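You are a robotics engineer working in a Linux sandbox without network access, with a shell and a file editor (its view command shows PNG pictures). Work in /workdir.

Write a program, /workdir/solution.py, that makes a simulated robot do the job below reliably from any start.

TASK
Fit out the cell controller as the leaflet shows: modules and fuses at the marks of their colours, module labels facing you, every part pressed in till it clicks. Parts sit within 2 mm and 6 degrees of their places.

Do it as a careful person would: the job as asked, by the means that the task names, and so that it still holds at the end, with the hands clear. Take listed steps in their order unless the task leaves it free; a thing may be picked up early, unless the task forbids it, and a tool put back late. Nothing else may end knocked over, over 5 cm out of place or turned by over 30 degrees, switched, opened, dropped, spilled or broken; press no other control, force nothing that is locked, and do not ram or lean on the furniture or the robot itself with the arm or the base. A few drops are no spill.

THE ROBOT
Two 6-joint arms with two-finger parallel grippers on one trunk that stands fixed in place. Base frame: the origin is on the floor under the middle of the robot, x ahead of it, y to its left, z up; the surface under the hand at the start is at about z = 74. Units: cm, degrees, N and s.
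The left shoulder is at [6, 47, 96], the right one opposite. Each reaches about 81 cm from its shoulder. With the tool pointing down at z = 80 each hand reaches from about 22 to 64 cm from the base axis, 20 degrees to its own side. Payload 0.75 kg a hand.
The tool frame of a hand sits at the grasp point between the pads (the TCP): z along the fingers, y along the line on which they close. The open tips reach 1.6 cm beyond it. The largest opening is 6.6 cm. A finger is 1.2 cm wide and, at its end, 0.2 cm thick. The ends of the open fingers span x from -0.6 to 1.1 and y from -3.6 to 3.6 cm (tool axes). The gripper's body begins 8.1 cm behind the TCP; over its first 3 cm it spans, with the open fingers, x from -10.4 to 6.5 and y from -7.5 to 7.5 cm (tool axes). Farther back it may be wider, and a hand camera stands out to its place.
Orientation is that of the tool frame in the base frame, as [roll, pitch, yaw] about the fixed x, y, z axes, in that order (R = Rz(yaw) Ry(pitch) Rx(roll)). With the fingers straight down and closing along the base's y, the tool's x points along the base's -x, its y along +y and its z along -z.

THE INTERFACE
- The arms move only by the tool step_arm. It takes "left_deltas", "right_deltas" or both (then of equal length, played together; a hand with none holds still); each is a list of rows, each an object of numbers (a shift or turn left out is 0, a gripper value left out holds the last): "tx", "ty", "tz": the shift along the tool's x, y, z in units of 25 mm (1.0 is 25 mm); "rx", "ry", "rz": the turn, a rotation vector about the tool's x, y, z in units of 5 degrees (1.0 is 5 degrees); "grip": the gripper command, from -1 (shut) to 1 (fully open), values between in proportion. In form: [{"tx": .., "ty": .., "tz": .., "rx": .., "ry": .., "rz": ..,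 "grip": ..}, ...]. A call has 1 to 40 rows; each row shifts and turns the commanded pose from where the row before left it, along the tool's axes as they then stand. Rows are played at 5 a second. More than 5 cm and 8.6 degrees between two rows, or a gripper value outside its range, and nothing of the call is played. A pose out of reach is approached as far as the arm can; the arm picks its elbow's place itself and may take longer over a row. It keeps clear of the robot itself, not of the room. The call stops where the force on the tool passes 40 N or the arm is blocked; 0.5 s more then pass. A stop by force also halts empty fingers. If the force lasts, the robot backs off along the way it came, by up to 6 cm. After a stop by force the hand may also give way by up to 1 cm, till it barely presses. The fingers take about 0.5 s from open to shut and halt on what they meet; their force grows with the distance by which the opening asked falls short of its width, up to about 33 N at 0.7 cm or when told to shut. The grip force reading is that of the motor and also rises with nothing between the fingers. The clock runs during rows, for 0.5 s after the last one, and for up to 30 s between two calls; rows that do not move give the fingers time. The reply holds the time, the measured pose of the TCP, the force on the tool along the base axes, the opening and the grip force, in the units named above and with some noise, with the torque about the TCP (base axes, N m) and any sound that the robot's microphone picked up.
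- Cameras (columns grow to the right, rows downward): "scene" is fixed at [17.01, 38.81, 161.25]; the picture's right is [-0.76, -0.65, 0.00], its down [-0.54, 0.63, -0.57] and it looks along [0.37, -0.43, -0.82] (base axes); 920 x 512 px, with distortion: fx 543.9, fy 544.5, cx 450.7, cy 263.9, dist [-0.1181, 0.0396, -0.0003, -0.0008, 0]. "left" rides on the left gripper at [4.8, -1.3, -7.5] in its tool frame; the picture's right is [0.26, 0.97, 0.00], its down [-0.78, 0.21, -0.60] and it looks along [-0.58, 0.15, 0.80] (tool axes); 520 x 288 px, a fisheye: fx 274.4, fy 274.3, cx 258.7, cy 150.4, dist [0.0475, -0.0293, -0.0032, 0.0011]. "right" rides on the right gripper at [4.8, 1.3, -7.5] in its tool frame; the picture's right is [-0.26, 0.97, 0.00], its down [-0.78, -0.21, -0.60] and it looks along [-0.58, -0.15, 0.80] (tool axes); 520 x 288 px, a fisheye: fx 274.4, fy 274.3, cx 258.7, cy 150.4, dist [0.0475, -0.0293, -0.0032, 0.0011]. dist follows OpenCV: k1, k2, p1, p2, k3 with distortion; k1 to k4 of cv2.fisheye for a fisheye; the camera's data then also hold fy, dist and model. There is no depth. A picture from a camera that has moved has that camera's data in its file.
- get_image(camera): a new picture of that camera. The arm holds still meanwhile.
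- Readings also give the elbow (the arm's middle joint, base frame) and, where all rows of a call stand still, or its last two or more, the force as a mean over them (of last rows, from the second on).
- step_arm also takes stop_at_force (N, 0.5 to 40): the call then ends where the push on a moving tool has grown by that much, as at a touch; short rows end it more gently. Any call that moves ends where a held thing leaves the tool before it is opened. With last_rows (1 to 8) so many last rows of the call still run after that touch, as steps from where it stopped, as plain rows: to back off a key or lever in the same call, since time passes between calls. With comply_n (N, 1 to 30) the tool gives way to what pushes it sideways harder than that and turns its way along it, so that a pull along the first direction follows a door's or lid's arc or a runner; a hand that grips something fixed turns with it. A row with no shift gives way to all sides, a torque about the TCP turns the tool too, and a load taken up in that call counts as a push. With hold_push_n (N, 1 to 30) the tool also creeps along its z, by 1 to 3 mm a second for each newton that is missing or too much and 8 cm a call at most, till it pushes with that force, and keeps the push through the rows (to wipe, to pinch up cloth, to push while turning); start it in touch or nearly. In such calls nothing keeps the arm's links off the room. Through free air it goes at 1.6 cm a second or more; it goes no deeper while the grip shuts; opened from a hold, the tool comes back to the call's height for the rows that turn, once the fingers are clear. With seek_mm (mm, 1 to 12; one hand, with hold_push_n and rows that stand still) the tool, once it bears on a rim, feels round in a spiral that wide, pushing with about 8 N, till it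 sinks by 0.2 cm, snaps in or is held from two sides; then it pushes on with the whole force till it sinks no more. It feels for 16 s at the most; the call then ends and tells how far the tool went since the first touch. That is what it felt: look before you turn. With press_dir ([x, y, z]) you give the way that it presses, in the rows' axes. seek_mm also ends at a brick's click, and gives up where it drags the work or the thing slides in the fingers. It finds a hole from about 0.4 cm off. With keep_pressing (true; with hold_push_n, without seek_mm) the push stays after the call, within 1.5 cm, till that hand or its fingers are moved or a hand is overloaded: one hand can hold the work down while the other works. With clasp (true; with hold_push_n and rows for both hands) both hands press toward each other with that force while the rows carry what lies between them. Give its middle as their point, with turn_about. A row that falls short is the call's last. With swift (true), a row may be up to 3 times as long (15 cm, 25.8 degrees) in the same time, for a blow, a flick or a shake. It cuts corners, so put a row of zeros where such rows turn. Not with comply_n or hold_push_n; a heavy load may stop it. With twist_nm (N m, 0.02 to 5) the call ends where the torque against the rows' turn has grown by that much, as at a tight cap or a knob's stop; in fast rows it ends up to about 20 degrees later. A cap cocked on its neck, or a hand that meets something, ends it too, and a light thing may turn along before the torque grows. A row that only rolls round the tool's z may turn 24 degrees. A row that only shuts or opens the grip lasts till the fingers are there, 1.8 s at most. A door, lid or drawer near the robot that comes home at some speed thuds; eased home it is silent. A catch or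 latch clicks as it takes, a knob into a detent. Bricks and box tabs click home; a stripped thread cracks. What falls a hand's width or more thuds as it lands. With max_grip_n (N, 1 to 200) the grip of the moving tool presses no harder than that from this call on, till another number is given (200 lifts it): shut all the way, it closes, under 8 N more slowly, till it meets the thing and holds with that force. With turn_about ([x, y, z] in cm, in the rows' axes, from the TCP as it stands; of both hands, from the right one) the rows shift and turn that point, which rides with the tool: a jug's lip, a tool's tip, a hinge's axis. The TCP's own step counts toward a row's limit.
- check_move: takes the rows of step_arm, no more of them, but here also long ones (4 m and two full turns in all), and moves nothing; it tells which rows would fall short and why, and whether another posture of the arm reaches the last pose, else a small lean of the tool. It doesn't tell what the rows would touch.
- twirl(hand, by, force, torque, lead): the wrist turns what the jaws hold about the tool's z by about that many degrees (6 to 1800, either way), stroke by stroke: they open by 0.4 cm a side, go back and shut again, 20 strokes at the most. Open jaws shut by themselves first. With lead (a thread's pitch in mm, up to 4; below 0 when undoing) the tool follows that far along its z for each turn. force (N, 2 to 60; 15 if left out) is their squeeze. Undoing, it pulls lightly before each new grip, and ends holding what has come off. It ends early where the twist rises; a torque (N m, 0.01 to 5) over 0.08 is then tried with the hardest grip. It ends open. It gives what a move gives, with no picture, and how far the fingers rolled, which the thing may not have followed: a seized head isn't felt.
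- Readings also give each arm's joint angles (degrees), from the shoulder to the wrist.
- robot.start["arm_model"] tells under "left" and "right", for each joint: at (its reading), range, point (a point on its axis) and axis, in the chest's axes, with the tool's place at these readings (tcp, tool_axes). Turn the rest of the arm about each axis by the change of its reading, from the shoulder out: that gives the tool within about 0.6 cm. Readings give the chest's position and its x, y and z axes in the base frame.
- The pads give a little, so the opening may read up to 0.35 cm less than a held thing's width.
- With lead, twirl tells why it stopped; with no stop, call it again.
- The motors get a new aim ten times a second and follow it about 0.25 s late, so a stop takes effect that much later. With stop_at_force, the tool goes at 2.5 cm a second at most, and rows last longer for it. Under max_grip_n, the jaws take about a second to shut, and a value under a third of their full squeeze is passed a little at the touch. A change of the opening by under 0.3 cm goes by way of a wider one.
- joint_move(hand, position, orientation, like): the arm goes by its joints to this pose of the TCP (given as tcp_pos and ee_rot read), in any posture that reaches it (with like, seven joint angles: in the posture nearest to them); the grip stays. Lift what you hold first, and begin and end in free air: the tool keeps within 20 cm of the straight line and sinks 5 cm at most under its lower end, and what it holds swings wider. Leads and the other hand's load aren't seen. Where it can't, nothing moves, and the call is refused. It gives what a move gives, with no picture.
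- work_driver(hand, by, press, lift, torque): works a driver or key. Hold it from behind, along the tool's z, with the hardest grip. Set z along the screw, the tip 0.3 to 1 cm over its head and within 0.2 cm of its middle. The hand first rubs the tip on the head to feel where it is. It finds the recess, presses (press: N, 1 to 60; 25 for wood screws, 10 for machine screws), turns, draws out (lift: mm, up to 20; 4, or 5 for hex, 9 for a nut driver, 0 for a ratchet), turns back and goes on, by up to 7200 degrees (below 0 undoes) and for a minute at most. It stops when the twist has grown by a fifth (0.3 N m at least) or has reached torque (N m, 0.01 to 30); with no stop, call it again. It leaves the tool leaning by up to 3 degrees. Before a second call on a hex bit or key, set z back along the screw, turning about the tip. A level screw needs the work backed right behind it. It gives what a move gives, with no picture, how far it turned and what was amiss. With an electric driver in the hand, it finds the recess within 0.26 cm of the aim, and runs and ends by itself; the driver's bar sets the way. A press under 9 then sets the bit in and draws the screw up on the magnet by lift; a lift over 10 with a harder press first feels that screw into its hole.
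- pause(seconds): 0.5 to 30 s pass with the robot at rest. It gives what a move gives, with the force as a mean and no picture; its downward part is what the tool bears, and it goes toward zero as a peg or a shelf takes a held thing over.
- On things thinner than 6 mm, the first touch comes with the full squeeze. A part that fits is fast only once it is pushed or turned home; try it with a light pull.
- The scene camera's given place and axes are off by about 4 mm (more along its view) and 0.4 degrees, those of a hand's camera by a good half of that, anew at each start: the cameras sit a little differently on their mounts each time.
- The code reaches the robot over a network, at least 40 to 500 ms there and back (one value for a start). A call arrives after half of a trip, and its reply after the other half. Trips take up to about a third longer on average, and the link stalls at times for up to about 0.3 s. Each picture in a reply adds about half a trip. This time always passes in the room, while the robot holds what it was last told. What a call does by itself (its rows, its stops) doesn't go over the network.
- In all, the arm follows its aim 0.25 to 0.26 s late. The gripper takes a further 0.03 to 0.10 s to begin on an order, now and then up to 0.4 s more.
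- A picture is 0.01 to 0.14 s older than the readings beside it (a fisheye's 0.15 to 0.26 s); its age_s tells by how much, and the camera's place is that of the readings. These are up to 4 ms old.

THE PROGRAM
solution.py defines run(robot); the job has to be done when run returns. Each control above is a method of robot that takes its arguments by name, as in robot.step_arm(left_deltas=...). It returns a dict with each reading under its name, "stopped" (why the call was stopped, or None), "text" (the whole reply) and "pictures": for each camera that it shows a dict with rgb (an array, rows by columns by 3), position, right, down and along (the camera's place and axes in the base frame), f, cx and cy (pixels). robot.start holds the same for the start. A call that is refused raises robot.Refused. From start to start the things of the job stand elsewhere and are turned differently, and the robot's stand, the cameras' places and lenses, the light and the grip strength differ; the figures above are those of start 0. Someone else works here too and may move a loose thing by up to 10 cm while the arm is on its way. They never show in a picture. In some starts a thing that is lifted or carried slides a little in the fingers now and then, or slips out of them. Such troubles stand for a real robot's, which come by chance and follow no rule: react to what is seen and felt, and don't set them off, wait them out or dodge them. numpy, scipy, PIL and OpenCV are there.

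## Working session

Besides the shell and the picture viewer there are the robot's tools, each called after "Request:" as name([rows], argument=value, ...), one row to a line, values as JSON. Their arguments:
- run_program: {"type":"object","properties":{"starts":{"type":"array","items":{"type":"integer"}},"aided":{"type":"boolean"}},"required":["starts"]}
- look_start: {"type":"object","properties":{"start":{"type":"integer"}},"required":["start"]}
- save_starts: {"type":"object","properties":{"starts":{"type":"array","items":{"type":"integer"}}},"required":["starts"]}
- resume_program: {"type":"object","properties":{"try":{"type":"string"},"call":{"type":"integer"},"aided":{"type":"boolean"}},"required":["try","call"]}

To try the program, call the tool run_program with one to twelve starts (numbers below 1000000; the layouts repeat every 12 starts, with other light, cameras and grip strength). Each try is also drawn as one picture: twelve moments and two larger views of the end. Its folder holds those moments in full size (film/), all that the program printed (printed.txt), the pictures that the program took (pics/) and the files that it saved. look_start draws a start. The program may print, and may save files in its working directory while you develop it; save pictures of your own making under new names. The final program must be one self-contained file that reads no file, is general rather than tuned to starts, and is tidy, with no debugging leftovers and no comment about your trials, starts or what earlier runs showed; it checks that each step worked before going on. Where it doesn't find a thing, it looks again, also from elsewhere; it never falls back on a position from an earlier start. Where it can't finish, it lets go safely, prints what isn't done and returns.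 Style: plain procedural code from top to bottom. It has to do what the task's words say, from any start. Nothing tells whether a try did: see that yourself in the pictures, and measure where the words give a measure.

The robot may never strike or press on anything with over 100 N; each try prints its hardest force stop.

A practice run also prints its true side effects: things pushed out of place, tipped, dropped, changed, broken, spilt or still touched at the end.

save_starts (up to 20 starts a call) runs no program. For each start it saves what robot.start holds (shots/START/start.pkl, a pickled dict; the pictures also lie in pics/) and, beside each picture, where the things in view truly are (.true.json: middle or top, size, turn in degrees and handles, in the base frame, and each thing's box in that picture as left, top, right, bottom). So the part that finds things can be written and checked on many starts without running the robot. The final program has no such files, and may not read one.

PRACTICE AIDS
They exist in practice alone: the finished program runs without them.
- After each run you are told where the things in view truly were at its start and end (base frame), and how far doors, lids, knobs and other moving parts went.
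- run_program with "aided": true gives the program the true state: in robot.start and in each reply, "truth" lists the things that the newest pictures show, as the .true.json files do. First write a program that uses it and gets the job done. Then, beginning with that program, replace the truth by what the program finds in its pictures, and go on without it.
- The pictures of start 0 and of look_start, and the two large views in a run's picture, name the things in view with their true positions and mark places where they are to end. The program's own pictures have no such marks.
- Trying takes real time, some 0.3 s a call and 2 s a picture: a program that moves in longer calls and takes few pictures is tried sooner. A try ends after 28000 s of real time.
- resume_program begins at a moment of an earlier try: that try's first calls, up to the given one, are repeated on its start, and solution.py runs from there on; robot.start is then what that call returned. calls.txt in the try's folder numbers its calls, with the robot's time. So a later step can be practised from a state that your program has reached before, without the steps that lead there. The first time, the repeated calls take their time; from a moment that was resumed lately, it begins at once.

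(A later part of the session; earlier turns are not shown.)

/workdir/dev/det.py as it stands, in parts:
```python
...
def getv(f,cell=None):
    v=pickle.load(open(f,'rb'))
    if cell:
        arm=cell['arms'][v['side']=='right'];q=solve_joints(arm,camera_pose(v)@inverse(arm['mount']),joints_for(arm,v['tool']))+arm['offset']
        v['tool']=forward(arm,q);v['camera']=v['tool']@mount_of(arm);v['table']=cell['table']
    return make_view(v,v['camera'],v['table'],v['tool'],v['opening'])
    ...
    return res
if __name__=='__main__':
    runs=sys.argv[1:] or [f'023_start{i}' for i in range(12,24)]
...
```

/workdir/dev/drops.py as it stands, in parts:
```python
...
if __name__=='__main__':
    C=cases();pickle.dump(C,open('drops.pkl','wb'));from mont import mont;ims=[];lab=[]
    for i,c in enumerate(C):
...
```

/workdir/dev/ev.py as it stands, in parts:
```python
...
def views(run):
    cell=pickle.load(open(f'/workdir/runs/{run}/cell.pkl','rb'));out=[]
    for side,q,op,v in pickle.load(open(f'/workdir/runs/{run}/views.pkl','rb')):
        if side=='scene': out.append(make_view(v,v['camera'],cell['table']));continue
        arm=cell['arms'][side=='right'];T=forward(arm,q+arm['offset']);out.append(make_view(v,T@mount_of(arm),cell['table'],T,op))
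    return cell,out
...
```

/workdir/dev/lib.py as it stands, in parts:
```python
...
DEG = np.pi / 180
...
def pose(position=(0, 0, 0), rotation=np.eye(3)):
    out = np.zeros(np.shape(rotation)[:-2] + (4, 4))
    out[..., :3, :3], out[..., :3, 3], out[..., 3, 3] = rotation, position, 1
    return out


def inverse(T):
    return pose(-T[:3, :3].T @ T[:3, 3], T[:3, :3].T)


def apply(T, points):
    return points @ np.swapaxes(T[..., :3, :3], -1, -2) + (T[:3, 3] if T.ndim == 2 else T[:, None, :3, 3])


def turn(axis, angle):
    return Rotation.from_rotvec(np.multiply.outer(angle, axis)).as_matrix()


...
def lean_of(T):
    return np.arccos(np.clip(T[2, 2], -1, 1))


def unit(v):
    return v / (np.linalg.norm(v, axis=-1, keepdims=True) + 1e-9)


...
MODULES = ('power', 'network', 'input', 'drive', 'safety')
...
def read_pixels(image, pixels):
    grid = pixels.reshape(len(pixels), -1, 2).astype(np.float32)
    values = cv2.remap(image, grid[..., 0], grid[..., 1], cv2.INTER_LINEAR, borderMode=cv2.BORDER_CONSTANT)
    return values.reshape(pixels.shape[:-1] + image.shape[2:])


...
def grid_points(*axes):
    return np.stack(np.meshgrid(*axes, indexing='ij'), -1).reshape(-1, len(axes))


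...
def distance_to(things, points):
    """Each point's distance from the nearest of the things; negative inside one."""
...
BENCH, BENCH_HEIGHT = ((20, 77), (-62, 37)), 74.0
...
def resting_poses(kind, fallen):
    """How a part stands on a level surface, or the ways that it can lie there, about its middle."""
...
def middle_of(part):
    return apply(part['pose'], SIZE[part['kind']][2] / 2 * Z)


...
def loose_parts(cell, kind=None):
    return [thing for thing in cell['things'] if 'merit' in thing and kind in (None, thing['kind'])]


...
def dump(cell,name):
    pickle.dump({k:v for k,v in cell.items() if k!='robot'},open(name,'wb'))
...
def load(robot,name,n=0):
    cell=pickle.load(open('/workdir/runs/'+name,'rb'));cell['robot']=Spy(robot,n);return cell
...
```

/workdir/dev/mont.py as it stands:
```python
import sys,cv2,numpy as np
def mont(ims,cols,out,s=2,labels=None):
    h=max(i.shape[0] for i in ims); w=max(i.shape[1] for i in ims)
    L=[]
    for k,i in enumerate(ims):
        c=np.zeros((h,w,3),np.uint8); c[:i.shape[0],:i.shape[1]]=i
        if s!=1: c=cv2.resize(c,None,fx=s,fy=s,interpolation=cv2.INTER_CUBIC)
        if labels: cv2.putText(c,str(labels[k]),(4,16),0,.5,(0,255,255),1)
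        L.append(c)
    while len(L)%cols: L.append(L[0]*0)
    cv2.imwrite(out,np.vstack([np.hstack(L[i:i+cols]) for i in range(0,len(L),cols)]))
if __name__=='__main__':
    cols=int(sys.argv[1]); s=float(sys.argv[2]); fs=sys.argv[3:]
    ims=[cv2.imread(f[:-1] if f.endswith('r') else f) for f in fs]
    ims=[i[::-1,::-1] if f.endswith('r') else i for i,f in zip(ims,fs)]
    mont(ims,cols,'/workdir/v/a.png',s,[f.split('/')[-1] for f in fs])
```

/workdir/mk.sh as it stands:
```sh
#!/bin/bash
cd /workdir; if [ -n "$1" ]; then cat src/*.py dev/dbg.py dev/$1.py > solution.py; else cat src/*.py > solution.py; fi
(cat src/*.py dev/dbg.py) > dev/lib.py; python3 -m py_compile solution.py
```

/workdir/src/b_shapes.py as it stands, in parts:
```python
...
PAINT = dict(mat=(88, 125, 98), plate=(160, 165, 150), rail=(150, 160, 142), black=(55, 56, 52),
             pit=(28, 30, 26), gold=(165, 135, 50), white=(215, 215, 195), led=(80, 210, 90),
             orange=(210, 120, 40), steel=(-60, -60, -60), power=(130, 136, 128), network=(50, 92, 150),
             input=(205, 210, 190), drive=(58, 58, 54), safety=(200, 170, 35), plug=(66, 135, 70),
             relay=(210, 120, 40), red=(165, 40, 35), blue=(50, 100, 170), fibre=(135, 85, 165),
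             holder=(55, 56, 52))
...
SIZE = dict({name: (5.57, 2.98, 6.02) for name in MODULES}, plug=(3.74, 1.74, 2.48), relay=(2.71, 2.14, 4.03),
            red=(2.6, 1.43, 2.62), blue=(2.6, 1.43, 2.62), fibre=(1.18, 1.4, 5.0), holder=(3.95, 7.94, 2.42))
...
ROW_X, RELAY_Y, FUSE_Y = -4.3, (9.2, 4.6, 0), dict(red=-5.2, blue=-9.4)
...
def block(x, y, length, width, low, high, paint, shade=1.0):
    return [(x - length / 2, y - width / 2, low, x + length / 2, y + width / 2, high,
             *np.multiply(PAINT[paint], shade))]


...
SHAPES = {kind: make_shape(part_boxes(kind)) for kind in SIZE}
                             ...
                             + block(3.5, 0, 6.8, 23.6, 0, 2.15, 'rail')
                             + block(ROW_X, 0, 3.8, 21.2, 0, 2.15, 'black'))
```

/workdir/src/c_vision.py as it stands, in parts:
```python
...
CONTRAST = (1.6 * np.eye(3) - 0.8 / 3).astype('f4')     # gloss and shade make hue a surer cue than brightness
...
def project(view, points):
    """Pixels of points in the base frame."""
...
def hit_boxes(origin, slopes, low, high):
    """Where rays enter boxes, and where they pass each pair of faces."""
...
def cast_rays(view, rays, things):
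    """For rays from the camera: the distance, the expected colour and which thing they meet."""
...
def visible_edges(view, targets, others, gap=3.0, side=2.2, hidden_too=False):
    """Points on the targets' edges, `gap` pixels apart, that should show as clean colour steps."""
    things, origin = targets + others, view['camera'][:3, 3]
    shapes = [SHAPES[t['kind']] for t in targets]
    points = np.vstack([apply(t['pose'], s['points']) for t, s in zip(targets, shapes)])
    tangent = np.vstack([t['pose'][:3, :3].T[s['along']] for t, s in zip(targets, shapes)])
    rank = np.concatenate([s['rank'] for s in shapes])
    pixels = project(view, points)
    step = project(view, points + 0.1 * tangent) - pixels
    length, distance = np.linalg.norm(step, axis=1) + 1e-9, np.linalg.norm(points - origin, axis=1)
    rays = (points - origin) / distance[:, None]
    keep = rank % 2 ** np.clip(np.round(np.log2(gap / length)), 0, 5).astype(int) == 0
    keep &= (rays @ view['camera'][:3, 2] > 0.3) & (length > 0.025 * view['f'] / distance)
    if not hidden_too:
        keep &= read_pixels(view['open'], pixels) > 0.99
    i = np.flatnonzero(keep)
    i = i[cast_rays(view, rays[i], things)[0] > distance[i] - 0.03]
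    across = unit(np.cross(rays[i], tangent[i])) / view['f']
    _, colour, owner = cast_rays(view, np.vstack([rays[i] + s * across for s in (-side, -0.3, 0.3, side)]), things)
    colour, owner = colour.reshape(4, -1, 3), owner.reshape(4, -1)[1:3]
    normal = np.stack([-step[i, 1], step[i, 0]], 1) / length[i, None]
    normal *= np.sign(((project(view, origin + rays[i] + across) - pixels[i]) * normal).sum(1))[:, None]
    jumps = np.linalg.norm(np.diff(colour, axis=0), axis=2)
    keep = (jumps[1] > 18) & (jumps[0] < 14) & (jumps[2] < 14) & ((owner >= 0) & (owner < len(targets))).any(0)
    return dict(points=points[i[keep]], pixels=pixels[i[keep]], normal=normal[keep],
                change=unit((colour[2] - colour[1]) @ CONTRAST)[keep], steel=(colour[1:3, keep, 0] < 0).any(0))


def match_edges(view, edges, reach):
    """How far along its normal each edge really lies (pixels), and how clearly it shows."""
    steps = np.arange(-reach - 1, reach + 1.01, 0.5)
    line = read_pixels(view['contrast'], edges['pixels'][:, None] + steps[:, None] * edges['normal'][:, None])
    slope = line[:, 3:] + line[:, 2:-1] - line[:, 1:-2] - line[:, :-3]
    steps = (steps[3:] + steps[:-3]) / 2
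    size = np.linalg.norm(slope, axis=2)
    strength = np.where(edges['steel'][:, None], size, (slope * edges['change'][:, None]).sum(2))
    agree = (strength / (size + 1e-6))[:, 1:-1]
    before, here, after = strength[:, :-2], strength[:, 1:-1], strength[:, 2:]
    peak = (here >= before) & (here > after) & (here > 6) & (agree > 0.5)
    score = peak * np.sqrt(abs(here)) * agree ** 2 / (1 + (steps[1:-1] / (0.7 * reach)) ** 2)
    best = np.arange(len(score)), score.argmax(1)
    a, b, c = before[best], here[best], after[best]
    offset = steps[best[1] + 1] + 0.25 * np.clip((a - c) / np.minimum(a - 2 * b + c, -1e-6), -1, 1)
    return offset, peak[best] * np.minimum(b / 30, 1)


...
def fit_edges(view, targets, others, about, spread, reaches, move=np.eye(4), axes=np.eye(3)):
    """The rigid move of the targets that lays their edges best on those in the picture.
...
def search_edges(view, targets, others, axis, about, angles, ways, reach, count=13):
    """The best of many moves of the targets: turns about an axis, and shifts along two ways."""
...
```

```bash
cd /workdir/dev; python3 - <<'EOF'
from ed import sub
sub('c_vision.py',"    return dict(points=points[i[keep]], pixels=pixels[i[keep]], normal=normal[keep],\n","    return dict(points=points[i[keep]], tangent=tangent[i[keep]], pixels=pixels[i[keep]], normal=normal[keep],\n")
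sub('b_shapes.py',"""                             + block(ROW_X, 0, 3.8, 21.2, 0, 2.15, 'black'))""","""                             + [box for y in RELAY_Y for box in block(ROW_X, y, 3.8, 2.8, 0, 2.15, 'black')]
                             + [box for y in FUSE_Y.values() for box in block(ROW_X, y, 3.8, 2.3, 0, 2.15, 'black')])""")
EOF
cat ed.py; cd ..; ./mk.sh tr; cd dev
cat > perch.py <<'EOF'
from det import *
cv2.setNumThreads(1)
SL,SC,LAM,BONUS,BASE=0.3,0.08,1.5,0.25,0.35
def rays_of(view, pixels):
    lens = np.array([[view['f'], 0, view['cx']], [0, view['fy'], view['cy']], [0, 0, 1]])
    flat = cv2.fisheye.undistortPoints(pixels[None], lens, np.array(view['dist'], float))[0]
    return unit(np.c_[flat, np.ones(len(flat))]) @ view['camera'][:3, :3].T
def looks_of(rgb):
    r, g, b = np.moveaxis(rgb, -1, 0)
    top = np.maximum(np.maximum(r, g), b) + 25
    return np.stack([np.log(top) / SL, (r - g) / top / (SC*1.41), (r + g - 2 * b) / top / (SC*2.45)], -1).astype('f4')
def align(cell, view):
    fixed = [t for t in cell['things'] if 'merit' not in t]
    about = cell['plate']['pose'][:3, 3]
    move = search_edges(view, fixed, [], Z, about, [0.0], (X, Y), 1.0, 17)[1]
    fit = fit_edges(view, fixed, loose_parts(cell), about, [0.5, 0.5, 0.3] + [0.5 * DEG] * 3, (8, 5, 3, 2, 2), move)
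    if fit['share'] > 0.4: view['camera'] = inverse(fit['move']) @ view['camera']
    return fit['share']
def edge_maps(image, blur):
    image = cv2.GaussianBlur(image, (0, 0), blur)
    u, v = cv2.Sobel(image, -1, 1, 0) / 8, cv2.Sobel(image, -1, 0, 1) / 8
    uu, uv, vv = ((a * b).sum(2)[..., None] for a, b in ((u, u), (u, v), (v, v)))
    angles = (np.arange(12) * np.pi / 6).astype('f4')
    aligned = np.maximum((vv - uu) * np.cos(angles) - 2 * uv * np.sin(angles), 0) / (uu + vv + 1e-6)
    size = np.sqrt(uu + vv) * blur
    return aligned ** 2 * size / (size + 5), size
def compare(view, things):
    rows, columns = view['open'].shape
    pixels = grid_points(np.arange(rows * 1.0), np.arange(columns))[:, ::-1]
    cast = [cast_rays(view, rays, things) for rays in np.array_split(rays_of(view, pixels), 40)]
    depth, colour = (np.concatenate([c[i] for c in cast]).reshape(rows, columns, -1).astype('f4') for i in (0, 1))
    seen, expected, near = looks_of(view['image']), looks_of(abs(colour)), np.ones((5, 5))
    off = np.maximum(np.maximum(cv2.erode(expected, near) - seen, seen - cv2.dilate(expected, near)), 0)
    view['seen'] = np.dstack([seen, np.log1p((off * off).sum(2))])
    view['depth'] = cv2.dilate(depth, near) * view['open']
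    view['edges'] = [(edge_maps(view['contrast'], blur)[0] - BASE) for blur in (2.5, 1.0)]
    for e, blur in zip(view['edges'], (2.5, 1.0)):
        e *= np.where(e > 0, 1 - edge_maps(abs(colour) @ CONTRAST, max(blur,1.5))[0], 1)
def skin_of(kind, count=5):
    shape, size = SHAPES[kind], np.array(SIZE[kind])
    pitch = size.prod() ** (1 / 3) / count
    rows = []
    for normal in (X, Y, Z, -X, -Y, -Z):
        counts = np.where(normal == 0, np.ceil(size / pitch), 1).astype(int)
        starts = grid_points(*((np.arange(n) + 0.5) / n - 0.5 for n in counts)) * size + normal * size
        enter = hit_boxes(starts[:, None] + size[2] / 2 * Z, np.tile(1 / (1e-9 - normal), (len(starts), 1)), shape['low'], shape['high'])[0]
        depth = np.minimum(enter.min(1), abs(normal @ size) / 2 + 0.9)
        area = np.prod(np.where(normal == 0, size, 1)) / len(starts)
        rows.append(np.c_[starts - depth[:, None] * normal, np.tile(normal * area, (len(starts), 1)), shape['colour'][enter.argmin(1)]][np.isfinite(enter.min(1))])
    return np.hsplit(np.vstack(rows).astype('f4'), 3)
SIDES = unit(grid_points(*[np.linspace(-1, 1, 6)] * 3)[abs(grid_points(*[np.linspace(-1, 1, 6)] * 3)).max(1) > 0.9])
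def outlines_of(view, kind):
    bank = []
    spot = apply(view['camera'], 25 * Z)
    for side in SIDES:
        R = Rotation.align_vectors([-view['camera'][:3, 2]], [side])[0].as_matrix()
        edges = visible_edges(dict(view, table=0), [dict(kind=kind, pose=pose(spot, R) @ pose(-SIZE[kind][2] / 2 * Z))], [], 1.0, 1.0, True)
        i = np.linspace(0, len(edges['points']) - 1, 70).astype(int)
        along = abs(edges['tangent'][i] @ R).argmax(1)
        bank.append(np.c_[(edges['points'][i] - spot) @ R, along, np.full(70, 0.1 * len(edges['points']) / 70)])
    return np.array(bank, 'f4')
def lookup(view, points):
    column, row = np.moveaxis(np.rint(project(view, points)).astype(int), -1, 0)
    row, column = np.clip(row, 0, view['open'].shape[0] - 1), np.clip(column, 0, view['open'].shape[1] - 1)
    return row, column, np.linalg.norm(points - view['camera'][:3, 3], axis=-1) < view['depth'][row, column] + 0.3
def gains(views, model, places, turns, level, parts=False):
    (points, normals, colours), outlines, near, table = model
    T = np.swapaxes(turns, 1, 2)
    points, normals = points @ T + places[:, None], normals @ T
    expected = looks_of(abs(colours) * (0.65 + 0.35 * unit(normals)[..., 2:]))
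    steel = colours[:, 0] < 0
    A = B = 0
    for view in views:
        sight = unit(view['camera'][:3, 3] - places)
        area = (normals * sight[:, None]).sum(-1)
        i, j = np.nonzero(area > 0)
        row, column, shown = lookup(view, points[i, j])
        seen = view['seen'][row, column]
        off = (seen[:, :3] - expected[i, j]) ** 2
        misfit = np.log1p(np.where(steel[j], 0.7, off[:, 0]) + off[:, 1] + off[:, 2])
        A = A + np.bincount(i, area[i, j] * shown * (seen[:, 3] - misfit + BONUS), len(places))
        outline = outlines[((sight[:, None] @ turns)[:, 0] @ SIDES.T).argmax(1)]
        ways = project(view, places[:, None] + 0.1 * T) - project(view, places[:, None])
        bins = np.rint(np.arctan2(ways[..., 1], ways[..., 0]) * 12 / np.pi).astype(int) % 12
        row, column, shown = lookup(view, outline[..., :3] @ T + places[:, None])
        B = B + (view['edges'][level][row, column, np.take_along_axis(bins, outline[..., 3].astype(int), 1)] * shown * outline[..., 4]).sum(1)
    sub = points[:, ::5]
    inside = np.maximum(-np.minimum(distance_to(near, sub), sub[..., 2] - table + 0.3) - 0.25, 0).mean(1) * np.linalg.norm(normals[0], axis=1).sum() * len(views)
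    return (A, LAM * B, inside) if parts else A + LAM * B - inside
def seeds(views, kind, table):
    points = grid_points(*(np.arange(low, high, 0.6) for low, high in BENCH), table + np.arange(0.7, 11, 0.8))
    paints = np.multiply.outer([0.6, 1.0], PAINT[kind])
    total = 0
    for view in views:
        misfit = np.log1p(((view['seen'][..., None, :3] - looks_of(paints)) ** 2).sum(-1).min(-1))
        width = 5 if kind == 'fibre' else int(8 * min(SIZE[kind]))
        gain = cv2.blur(np.clip(view['seen'][..., 3] - misfit, -0.4, 1.5) * view['open'], (width, width))
        row, column, shown = lookup(view, points)
        total = total + gain[row, column] * shown
    return points, total
def sweep(views, model, kind, spot, rng):
    size, N = max(SIZE[kind]), 4000
    places, turns = spot + rng.normal(size=(N, 3)) * 0.2 * size, Rotation.random(N, random_state=rng).as_matrix()
    turns[:N//4] = turn(Z, rng.uniform(0, 2 * np.pi, N//4)) @ np.array([p[:3, :3] for p in resting_poses(kind, False) * 3 + resting_poses(kind, True)])[rng.integers(0, 6, N//4)]
    if kind=='fibre': places=spot-turns[:,:,2]*2.2+rng.normal(size=(N,3))*.3
    for keep, step, level in ((N, 0, 0), (400, 1, 0), (300, .8, 0), (200, .7, 0), (150, .6, 0), (100, .5, 0), (100, .4, 0), (60, .3, 1), (50, .25, 1), (40, .2, 1), (30, .15, 1), (20, .1, 1), (10,.07,1)):
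        n = max(1, 1600 // keep)
        noise = rng.normal(size=(keep, n, 6)) * step * (np.arange(n) > 0)[:, None] * rng.uniform(0.3, 1.3, (keep, n, 1))
        places = (places[:keep, None] + noise[..., :3] * 0.12 * size).reshape(-1, 3)
        turns = turn(noise[..., 3:].reshape(-1, 3), 18 * DEG) @ np.repeat(turns[:keep], n, 0)
        score = gains(views, model, places, turns, level)
        best = score.reshape(keep, n).argmax(1) + n * np.arange(keep)
        best = best[np.argsort(-score[best])]
        places, turns, score = places[best], turns[best], score[best]
    return score[0], pose(places[0], turns[0]) @ pose(-SIZE[kind][2] / 2 * Z), np.ravel(gains(views, model, places[:1], turns[:1], 1, True))
def find_any(cell, views, kind, near):
    rng = np.random.default_rng(0)
    points, gain = seeds(views, kind, cell['table'])
    gain -= 0.03*np.linalg.norm((points - near)[:, :2], axis=1)
    gain[(distance_to(list(cell['zones'].values())+cell['things'], points) < 0)|(points[:,1]>30)] = -9
    found, skin, outlines = [], skin_of(kind), outlines_of(views[0], kind)
    for _ in range(4):
        spot = points[gain.argmax()]
        gain[np.linalg.norm(points - spot, axis=1) < 0.4 * max(SIZE[kind]) + 0.5] = -9
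        model = skin, outlines, [t for t in cell['things'] if distance_to([t], spot) < 5], cell['table']
        found.append(sweep(views, model, kind, spot, rng))
    return sorted(found, key=lambda f: -f[0])
def prep(c, extra=()):
    cell=pickle.load(open(c['cell'],'rb'));V=[getv(f) for f in c['views']]
    cell['things']+=list(extra)
    for v in V: align(cell,v);compare(v,cell['things'])
    return cell,V
C=pickle.load(open('drops.pkl','rb'))
def series(run):
    extra=[];out={}
    for i,c in enumerate(C):
        if c['run']!=run: continue
        if ONLY and i not in ONLY: extra+=OLD[i][1];out[i]=OLD[i];continue
        cell,V=prep(c,extra);t=time.time();F=find_any(cell,V,c['kind'],c['near']);dt=time.time()-t
        T=c['truth'];R=[];good=[]
        for f in F:
            p=dict(kind=c['kind'],pose=f[1],merit=1);d=np.linalg.norm(middle_of(p)-T['centre']);R.append(f"{f[0]:.0f} d{d:.1f} t{lean_of(p['pose'])/DEG:.0f}")
            if d<1.5 and not good: good=[p]
        p=dict(kind=c['kind'],pose=F[0][1]);ok=np.linalg.norm(middle_of(p)-T['centre'])<1.1 and abs(lean_of(p['pose'])/DEG-T['tilt'])<12
        print(i,'ok ' if ok else 'BAD',c['kind'],'tilt',T['tilt'],F[0][2].round(),' | '.join(R),f'{dt:.0f}s',flush=True)
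        extra+=good;out[i]=F,good
    return out
if __name__=='__main__':
    ONLY=list(map(int,sys.argv[1:]));OLD=pickle.load(open('perch.pkl','rb'))
    R={}
    for o in Pool(2).map(series,sorted({c['run'] for c in C}),1): R.update(o)
    pickle.dump(R,open('perch.pkl','wb'))
EOF
export OMP_NUM_THREADS=1 OPENBLAS_NUM_THREADS=1; time python3 perch.py | sort -n > perch.txt; grep -c ok perch.txt; cat perch.txt
```

```text
def sub(f,a,b,n=1):
    f='/workdir/src/'+f;s=open(f).read();assert s.count(a)>=1,(f,a[:60]);assert n==0 or s.count(a)==n,(f,a[:60],s.count(a));open(f,'w').write(s.replace(a,b))
def redef(f,name,text):
    import re
    f='/workdir/src/'+f;s=open(f).read();m=re.search(r'^def %s\(.*?(?=^\S|\Z)'%name,s,re.S|re.M)
    i=m.start();j=re.compile(r'^\S',re.M).search(s,s.index('\n',i));j=j.start() if j else len(s)
    open(f,'w').write(s[:i]+(text.strip('\n')+'\n\n\n' if text else '')+s[j:])
70
0 ok  fibre tilt 89 [ 6. 12.  0.] 17 d0.6 t84 | -0 d6.2 t152 | -2 d9.1 t158 | -2 d11.1 t160 9s
1 ok  fibre tilt 89 [13. 26.  0.] 39 d0.4 t87 | 36 d0.9 t88 | -4 d12.3 t163 | -5 d12.8 t165 8s
2 ok  plug tilt 0 [39. 17.  0.] 56 d0.5 t1 | 56 d0.5 t2 | 56 d0.5 t1 | 55 d0.5 t3 7s
3 BAD plug tilt 127 [72.  5.  0.] 78 d0.9 t54 | 77 d0.7 t53 | 77 d0.8 t54 | 76 d1.0 t50 8s
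4 BAD plug tilt 90 [40.  7.  0.] 47 d0.8 t39 | 47 d0.9 t44 | 47 d0.9 t40 | 38 d1.1 t34 8s
5 ok  plug tilt 0 [39.  8.  1.] 47 d0.7 t2 | 46 d0.8 t9 | 46 d0.7 t3 | 39 d1.1 t169 7s
6 ok  relay tilt 2 [45. 26.  0.] 71 d0.7 t1 | 71 d0.8 t1 | 68 d0.6 t2 | 57 d1.2 t7 9s
7 ok  relay tilt 90 [40. 22.  0.] 62 d0.6 t89 | 55 d0.9 t90 | 36 d2.6 t19 | 20 d4.8 t92 7s
8 ok  relay tilt 19 [67. 30.  0.] 97 d0.6 t18 | 95 d0.6 t17 | 86 d0.5 t28 | 86 d0.8 t20 8s
9 ok  red tilt 141 [22.  9.  0.] 32 d0.6 t139 | 32 d0.5 t142 | 30 d0.8 t134 | 28 d0.7 t139 11s
10 ok  blue tilt 90 [22. 12.  0.] 34 d0.6 t92 | 34 d0.6 t91 | 33 d0.6 t91 | 15 d2.0 t107 10s
11 ok  fibre tilt 87 [30. 20.  0.] 50 d0.3 t85 | 49 d0.3 t82 | 44 d0.6 t103 | 41 d0.6 t106 10s
12 ok  fibre tilt 87 [ 6. 19.  0.] 25 d0.4 t85 | 11 d1.6 t87 | 8 d10.3 t123 | 1 d7.7 t89 10s
13 BAD plug tilt 90 [9. 6. 0.] 15 d0.2 t43 | 14 d0.2 t10 | 10 d2.2 t6 | 7 d7.1 t93 7s
14 ok  plug tilt 0 [26. 15.  0.] 41 d0.3 t3 | 41 d0.4 t3 | 41 d0.3 t3 | 41 d0.3 t2 7s
15 ok  plug tilt 0 [44. 14.  0.] 58 d0.3 t3 | 57 d0.4 t3 | 56 d0.4 t3 | 28 d1.0 t20 8s
16 ok  plug tilt 115 [61. 14.  0.] 75 d0.3 t119 | 75 d0.4 t119 | 75 d0.3 t122 | 75 d0.4 t118 9s
17 ok  relay tilt 90 [55. 18.  0.] 74 d0.5 t87 | 73 d0.4 t90 | 54 d0.7 t78 | 26 d2.4 t98 8s
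18 ok  relay tilt 90 [58. 17.  0.] 75 d0.6 t92 | 75 d0.3 t92 | 67 d0.7 t88 | 27 d1.7 t54 8s
19 ok  relay tilt 90 [50. 29.  0.] 79 d0.5 t91 | 71 d0.4 t102 | 52 d1.1 t26 | 32 d2.4 t27 7s
20 ok  red tilt 90 [25.  7.  0.] 32 d0.2 t87 | 32 d0.2 t87 | 31 d0.4 t87 | 16 d1.9 t71 10s
21 ok  blue tilt 90 [34. 14.  0.] 48 d0.4 t91 | 47 d0.3 t92 | 43 d0.7 t95 | 28 d2.0 t96 7s
22 ok  fibre tilt 133 [6. 7. 0.] 13 d0.7 t138 | 2 d5.8 t122 | 2 d4.6 t163 | 1 d6.2 t93 11s
23 ok  fibre tilt 89 [ 1. 14.  0.] 15 d0.7 t90 | 11 d1.0 t86 | -2 d7.0 t171 | -4 d10.2 t151 9s
24 ok  plug tilt 0 [27. 17.  0.] 44 d0.8 t1 | 44 d0.8 t1 | 43 d0.9 t2 | 39 d1.0 t7 7s
25 ok  plug tilt 90 [34. 19.  0.] 52 d0.5 t97 | 52 d0.5 t100 | 51 d0.6 t90 | 32 d1.4 t31 7s
26 ok  plug tilt 9 [43. 12.  0.] 55 d0.8 t13 | 54 d0.8 t11 | 54 d0.9 t15 | 45 d0.9 t16 8s
27 ok  plug tilt 0 [42.  9.  2.] 50 d0.7 t2 | 49 d0.7 t1 | 49 d0.8 t3 | 49 d0.8 t3 8s
28 ok  relay tilt 90 [70. 27.  0.] 96 d1.0 t89 | 94 d0.9 t93 | 87 d1.1 t74 | 28 d3.6 t111 7s
29 ok  relay tilt 90 [62. 21.  0.] 82 d0.5 t93 | 82 d0.6 t93 | 76 d0.5 t84 | 44 d2.1 t32 7s
30 ok  relay tilt 129 [87. 25.  3.] 109 d0.5 t129 | 107 d0.6 t131 | 106 d0.5 t128 | 55 d1.6 t122 7s
31 ok  red tilt 90 [43.  7.  0.] 50 d0.7 t91 | 50 d0.7 t90 | 50 d0.6 t89 | 45 d0.8 t91 10s
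32 ok  blue tilt 90 [31. 15.  0.] 46 d0.6 t88 | 46 d0.6 t88 | 44 d0.7 t88 | 39 d0.9 t100 9s
33 ok  fibre tilt 89 [17. 15.  0.] 32 d0.4 t85 | 32 d0.4 t87 | 19 d1.1 t118 | 12 d3.2 t165 9s
34 ok  fibre tilt 93 [16. 23.  0.] 38 d0.6 t82 | 37 d1.0 t76 | 17 d2.3 t56 | -5 d11.9 t168 8s
35 BAD plug tilt 132 [84.  7.  0.] 91 d0.3 t47 | 90 d0.3 t46 | 90 d0.3 t49 | 90 d0.4 t48 9s
36 ok  plug tilt 30 [38. 11.  0.] 49 d0.4 t30 | 49 d0.4 t29 | 48 d0.4 t29 | 47 d0.5 t34 8s
37 ok  plug tilt 31 [58.  8.  0.] 66 d0.4 t28 | 65 d0.5 t35 | 64 d0.4 t31 | 64 d0.6 t148 9s
38 ok  plug tilt 24 [50. 12.  0.] 61 d0.6 t26 | 60 d0.5 t23 | 60 d0.6 t26 | 59 d0.5 t22 7s
39 ok  relay tilt 180 [16. 12.  0.] 28 d0.4 t178 | 27 d0.6 t179 | -5 d17.9 t143 | -7 d14.9 t32 7s
40 ok  relay tilt 90 [43. 26.  0.] 69 d0.4 t91 | 69 d0.5 t92 | 43 d1.8 t81 | 20 d3.6 t16 7s
41 ok  relay tilt 90 [53. 19.  0.] 72 d0.3 t85 | 67 d0.5 t82 | 56 d0.8 t80 | 44 d1.0 t87 9s
42 ok  red tilt 180 [12. 15.  0.] 27 d0.4 t179 | 27 d0.7 t179 | 26 d0.7 t179 | 24 d1.2 t176 8s
43 ok  blue tilt 90 [17. 22.  0.] 39 d0.6 t86 | 39 d0.6 t86 | 39 d0.6 t86 | 35 d0.9 t76 9s
44 ok  network tilt 21 [136.  16.   0.] 152 d0.5 t15 | 151 d0.6 t16 | 151 d0.6 t13 | 149 d0.5 t14 10s
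45 ok  input tilt 0 [27. 47.  0.] 74 d0.4 t1 | 72 d0.4 t2 | 68 d0.4 t0 | 56 d0.3 t8 10s
46 BAD drive tilt 18 [69. -4.  0.] 66 d0.8 t158 | 64 d0.5 t21 | 64 d0.9 t16 | 61 d0.8 t158 10s
47 ok  relay tilt 90 [78. 25.  0.] 102 d0.4 t91 | 102 d0.2 t93 | 92 d0.6 t89 | 27 d3.2 t125 8s
48 ok  relay tilt 90 [80. 31.  0.] 111 d0.3 t93 | 106 d0.4 t91 | 78 d1.1 t81 | 14 d6.3 t164 7s
49 ok  relay tilt 18 [34. 11. 18.] 27 d0.6 t18 | 27 d0.5 t16 | 22 d0.7 t15 | -5 d3.3 t162 8s
50 ok  red tilt 90 [25.  8.  0.] 33 d0.3 t87 | 33 d0.3 t87 | 33 d0.4 t85 | 14 d1.3 t11 10s
51 BAD blue tilt 141 [ 9. -0.  0.] 8 d11.7 t25 | 8 d11.6 t23 | 7 d11.7 t30 | 6 d11.6 t31 9s
52 ok  power tilt 0 [34. 31.  0.] 66 d0.8 t2 | 62 d0.9 t1 | 53 d0.9 t8 | 36 d1.2 t18 10s
53 ok  network tilt 180 [30.  7.  0.] 37 d0.7 t175 | 36 d0.8 t176 | 33 d1.3 t96 | 18 d4.7 t175 9s
54 ok  drive tilt 0 [47. 11.  0.] 58 d1.0 t1 | 55 d0.5 t6 | 54 d1.3 t172 | 30 d4.8 t79 11s
55 ok  relay tilt 90 [84. 29.  0.] 113 d0.6 t95 | 112 d0.6 t96 | 87 d1.2 t89 | 40 d2.6 t17 7s
56 ok  relay tilt 90 [88. 24.  0.] 112 d0.9 t92 | 112 d0.7 t93 | 91 d0.9 t83 | 56 d1.8 t61 7s
57 ok  relay tilt 125 [80. 21.  0.] 101 d0.7 t126 | 101 d0.8 t124 | 100 d0.8 t124 | 84 d0.8 t127 8s
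58 ok  red tilt 90 [31. 14.  0.] 45 d0.7 t91 | 44 d0.7 t89 | 44 d0.7 t90 | 39 d1.0 t93 8s
59 ok  blue tilt 90 [14. 15.  0.] 29 d0.7 t79 | 29 d0.6 t90 | 29 d0.7 t81 | 24 d1.1 t80 8s
60 ok  fibre tilt 87 [19. 14.  0.] 33 d0.8 t82 | 33 d0.7 t85 | 26 d0.7 t71 | 25 d0.6 t107 10s
61 ok  fibre tilt 89 [-0. 10.  0.] 10 d0.7 t92 | 5 d6.2 t163 | -0 d5.5 t171 | -1 d9.0 t173 10s
62 BAD plug tilt 90 [76.  6.  0.] 81 d0.4 t50 | 80 d0.8 t96 | 80 d0.6 t50 | 80 d0.8 t98 9s
63 ok  plug tilt 27 [55.  7.  0.] 61 d0.7 t26 | 61 d0.7 t27 | 61 d0.7 t26 | 60 d0.7 t26 8s
64 ok  plug tilt 30 [53. 12.  0.] 64 d0.8 t30 | 63 d0.8 t30 | 62 d0.8 t31 | 60 d0.8 t32 7s
65 ok  plug tilt 0 [47. 14.  0.] 61 d0.7 t2 | 60 d0.7 t3 | 59 d0.8 t1 | 37 d0.9 t70 8s
66 ok  relay tilt 90 [52. 22.  0.] 74 d0.9 t82 | 74 d0.8 t89 | 66 d0.9 t82 | 28 d2.2 t178 7s
67 ok  relay tilt 90 [79. 24.  0.] 103 d0.9 t90 | 101 d0.8 t95 | 100 d0.7 t89 | 53 d2.1 t124 8s
68 ok  relay tilt 83 [63. 22.  0.] 85 d0.8 t85 | 81 d0.7 t85 | 71 d0.7 t71 | 5 d5.0 t170 8s
69 ok  red tilt 90 [30.  5.  0.] 35 d0.6 t90 | 34 d0.6 t90 | 30 d0.9 t89 | 19 d2.2 t98 10s
70 ok  blue tilt 180 [ 6. 11.  0.] 17 d0.9 t175 | 17 d0.8 t174 | -28 d5.0 t104 | -30 d5.9 t101 8s
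71 ok  network tilt 3 [73. 30.  0.] 103 d0.4 t3 | 102 d0.3 t4 | 98 d0.4 t3 | 94 d0.5 t2 10s
72 BAD input tilt 4 [97.  5.  0.] 101 d22.4 t78 | 94 d20.9 t80 | 88 d18.5 t146 | 73 d0.3 t5 9s
73 ok  safety tilt 109 [199.  31.   0.] 230 d0.9 t111 | 230 d0.8 t112 | 229 d0.9 t112 | 212 d0.6 t96 10s
74 ok  relay tilt 90 [85. 20.  0.] 104 d0.7 t91 | 104 d0.6 t88 | 97 d0.3 t83 | 93 d0.8 t71 9s
75 ok  relay tilt 90 [55. 20.  0.] 75 d0.8 t93 | 74 d0.5 t97 | 55 d0.1 t39 | 27 d2.9 t93 7s
76 ok  red tilt 134 [33.  8.  0.] 41 d0.7 t136 | 41 d1.0 t136 | 40 d0.4 t136 | 26 d1.0 t139 10s
77 ok  blue tilt 121 [17. 10.  0.] 27 d0.8 t112 | 26 d0.3 t119 | 6 d1.3 t69 | -14 d6.1 t107 10s
real	6m59.721s
user	13m7.049s
sys	0m9.443s
```

```bash
cd /workdir/dev; python3 - <<'EOF'
from det import *
from mont import mont
C=pickle.load(open('drops.pkl','rb'));R=pickle.load(open('perch.pkl','rb'));ims=[];lab=[]
for i in (2,14,3,4,13,35,62,25,46,51,61,22):
    c=C[i];best=None
    for f in c['views']:
        v=getv(f);p=np.array(c['truth']['centre']);px=project(v,p+grid_points([-1,1],[-1,1],[0]));o=read_pixels(v['open'],px).mean();u=px.mean(0)
        h=50 if c['kind'] in MODULES else 32
        ims.append(cv2.resize(cv2.getRectSubPix(np.ascontiguousarray(v['rgb'][:,:,::-1]),(2*h,2*h),tuple(map(float,u))),(170,170),interpolation=cv2.INTER_CUBIC));lab.append(f"{i} t{c['truth']['tilt']}")
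mont(ims,9,'/workdir/v/a.png',1,lab)
EOF
```

```text
(no output)
```

View /workdir/v/a.png

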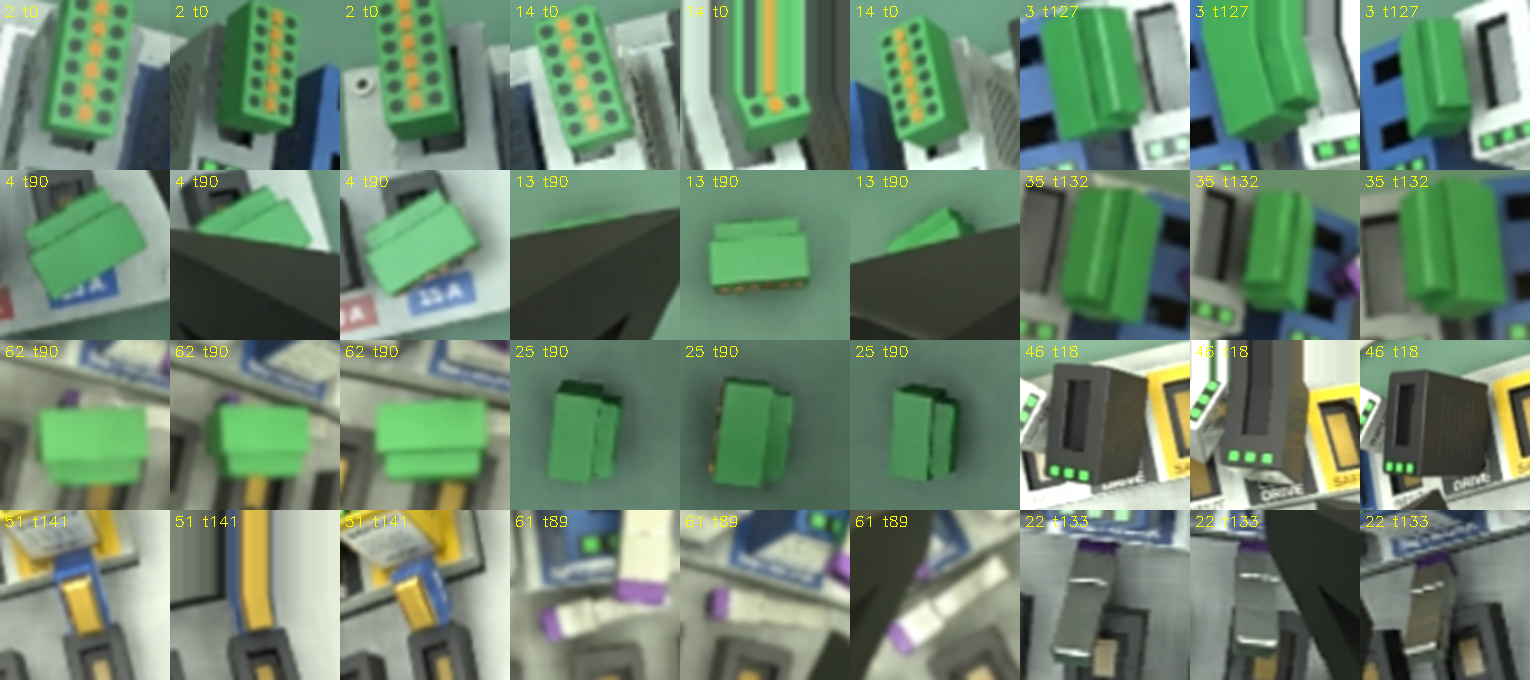

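```bash
cd /workdir/dev; cat h1.py; export OMP_NUM_THREADS=1 OPENBLAS_NUM_THREADS=1; (time python3 h1.py) 2>&1 | tail -30
```

```text
from det import *
import lib
def one(run):
    cells=sorted(glob.glob(f'/workdir/runs/{run}/cell*.pkl'),key=num);out=[]
    for f in sorted(glob.glob(f'/workdir/runs/{run}/s[0-9]*.pkl'),key=num):
        v=pickle.load(open(f,'rb'))
        if 'prior' not in v: continue
        cell=pickle.load(open([c for c in cells if num(c)<num(f)][-1],'rb'));side,kind,ih,op=v['prior'];arm=cell['arms'][side=='right']
        v=make_view(v,v['camera'],v['table'],v['tool'],v['opening']);arm['read']=joints_for(arm,v['tool'])-arm['offset']
        arm['held']=dict(kind=kind,in_hand=ih);log=[];fe=lib.fit_edges
        def fe2(*a,**k): r=fe(*a,**k);log.append((round(float(r['share']),2),r['count']));return r
        lib.fit_edges=fe2;r=measure_hold(cell,arm,v);lib.fit_edges=fe
        T=v['tool'];d=d6(T@arm['held']['in_hand'],T@ih);LAST['truth']=v['truth']
        tt=[t for t in v['truth'] or [] if np.linalg.norm(t['centre']-middle_of(arm['held']))<2]
        out.append((run,num(f),kind,log,d,(tt[0]['tilt']-lean_of(arm['held']['pose'])/DEG) if tt else np.nan,(tt[0]['centre']-middle_of(arm['held']))*10 if tt else np.full(3,np.nan),r['share']))
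    return out
if __name__=='__main__':
    R=sum(Pool(2).map(one,[f'023_start{i}' for i in range(12,24)]+[f'022_start{i}' for i in(1,2,5,6,7,8)]),[])
    for run in {r[0] for r in R}:
        b=np.nanmedian([r[6] for r in R if r[0]==run],0)
        for r in R:
            if r[0]==run: r[6][:]-=b
    for k in SIZE:
        G=[r for r in R if r[2]==k]
        if G: print(k,len(G),'share',np.percentile([r[7] for r in G],[0,10,50]),'rms',np.sqrt(np.nanmean([r[6]**2 for r in G],0)),'tilt',np.sqrt(np.nanmean([r[5]**2 for r in G])).round(1))
    for r in R:
        if r[7]<.62 or abs(r[4][3:]).max()>6 or abs(r[4][:3]).max()>4.5 or abs(r[5])>4: print(r[0][9:],r[1],r[2],r[3],r[4].round(0),round(r[5]),r[6].round(0))
power 18 share [0.74 0.75 0.83] rms [0.89 1.69 0.73] tilt 1.4
network 19 share [0.78 0.82 0.89] rms [0.86 0.41 0.39] tilt 0.5
input 20 share [0.68 0.76 0.83] rms [0.46 1.02 0.91] tilt 1.5
drive 17 share [0.48 0.55 0.71] rms [0.8  0.79 1.02] tilt 1.0
safety 21 share [0.69 0.71 0.8 ] rms [1.15 0.93 1.14] tilt 0.8
plug 72 share [0.47 0.83 0.9 ] rms [0.77 0.7  0.82] tilt 0.8
relay 57 share [0.69 0.75 0.87] rms [0.74 0.61 1.02] tilt 0.7
red 17 share [0.26 0.64 0.86] rms [1.12 0.63 1.17] tilt 0.7
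blue 18 share [0.4  0.62 0.81] rms [1.12 0.87 1.33] tilt 1.0
fibre 37 share [0.75 0.87 0.93] rms [0.75 0.77 0.92] tilt 0.7
13 151 network [(0.93, 222), (0.77, 265)] [-6. -0. -4. -0.  7.  1.] 1 [1. 0. 0.]
14 216 drive [(0.5, 137), (0.48, 130), (0.62, 171)] [ 1.  0.  2. -1. -1. -1.] 0 [-1. -1.  1.]
15 501 plug [(0.47, 67), (0.47, 67), (0.74, 106)] [0. 0. 0. 0. 0. 0.] -1 [-1.  1. -3.]
15 665 blue [(0.4, 17), (0.37, 15), (0.35, 19)] [0. 0. 0. 0. 0. 0.] 1 [-0.  0.  1.]
16 618 blue [(0.37, 16), (0.41, 15), (0.6, 28)] [0. 0. 0. 0. 0. 0.] 0 [ 0. -1. -0.]
18 586 red [(0.51, 24), (0.4, 22), (0.55, 32)] [ 1. -0.  0. -0. -1. -0.] -1 [-1.  0. -1.]
20 130 network [(0.44, 111), (0.42, 100), (0.93, 197)] [-9. -0. -5. -1. 11.  1.] 0 [ 1. -1. -0.]
21 243 drive [(0.61, 170), (0.61, 170), (0.6, 168)] [-1. -1.  0. -0.  1.  0.] 1 [1. 1. 1.]
21 636 blue [(0.76, 35), (0.82, 33)] [-3.  1. -1. -0.  6.  1.] 2 [ 2. -1.  2.]
1 508 blue [(0.78, 28), (0.65, 30)] [-3.  1. -1. -0.  7.  1.] 2 [ 2. -1.  2.]
2 223 drive [(0.44, 117), (0.58, 167), (0.57, 167)] [-0. -4.  1. -4. -0. -0.] 3 [-1.  2.  0.]
6 196 drive [(0.46, 126), (0.48, 129), (0.63, 177)] [0. 0. 0. 0. 0. 0.] 0 [ 0.  0. -1.]
8 573 red [(0.26, 9), (0.26, 9), (0.88, 7)] [0. 0. 0. 0. 0. 0.] 0 [-1.  1. -0.]

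real	0m14.442s
user	0m24.957s
sys	0m0.897s
```

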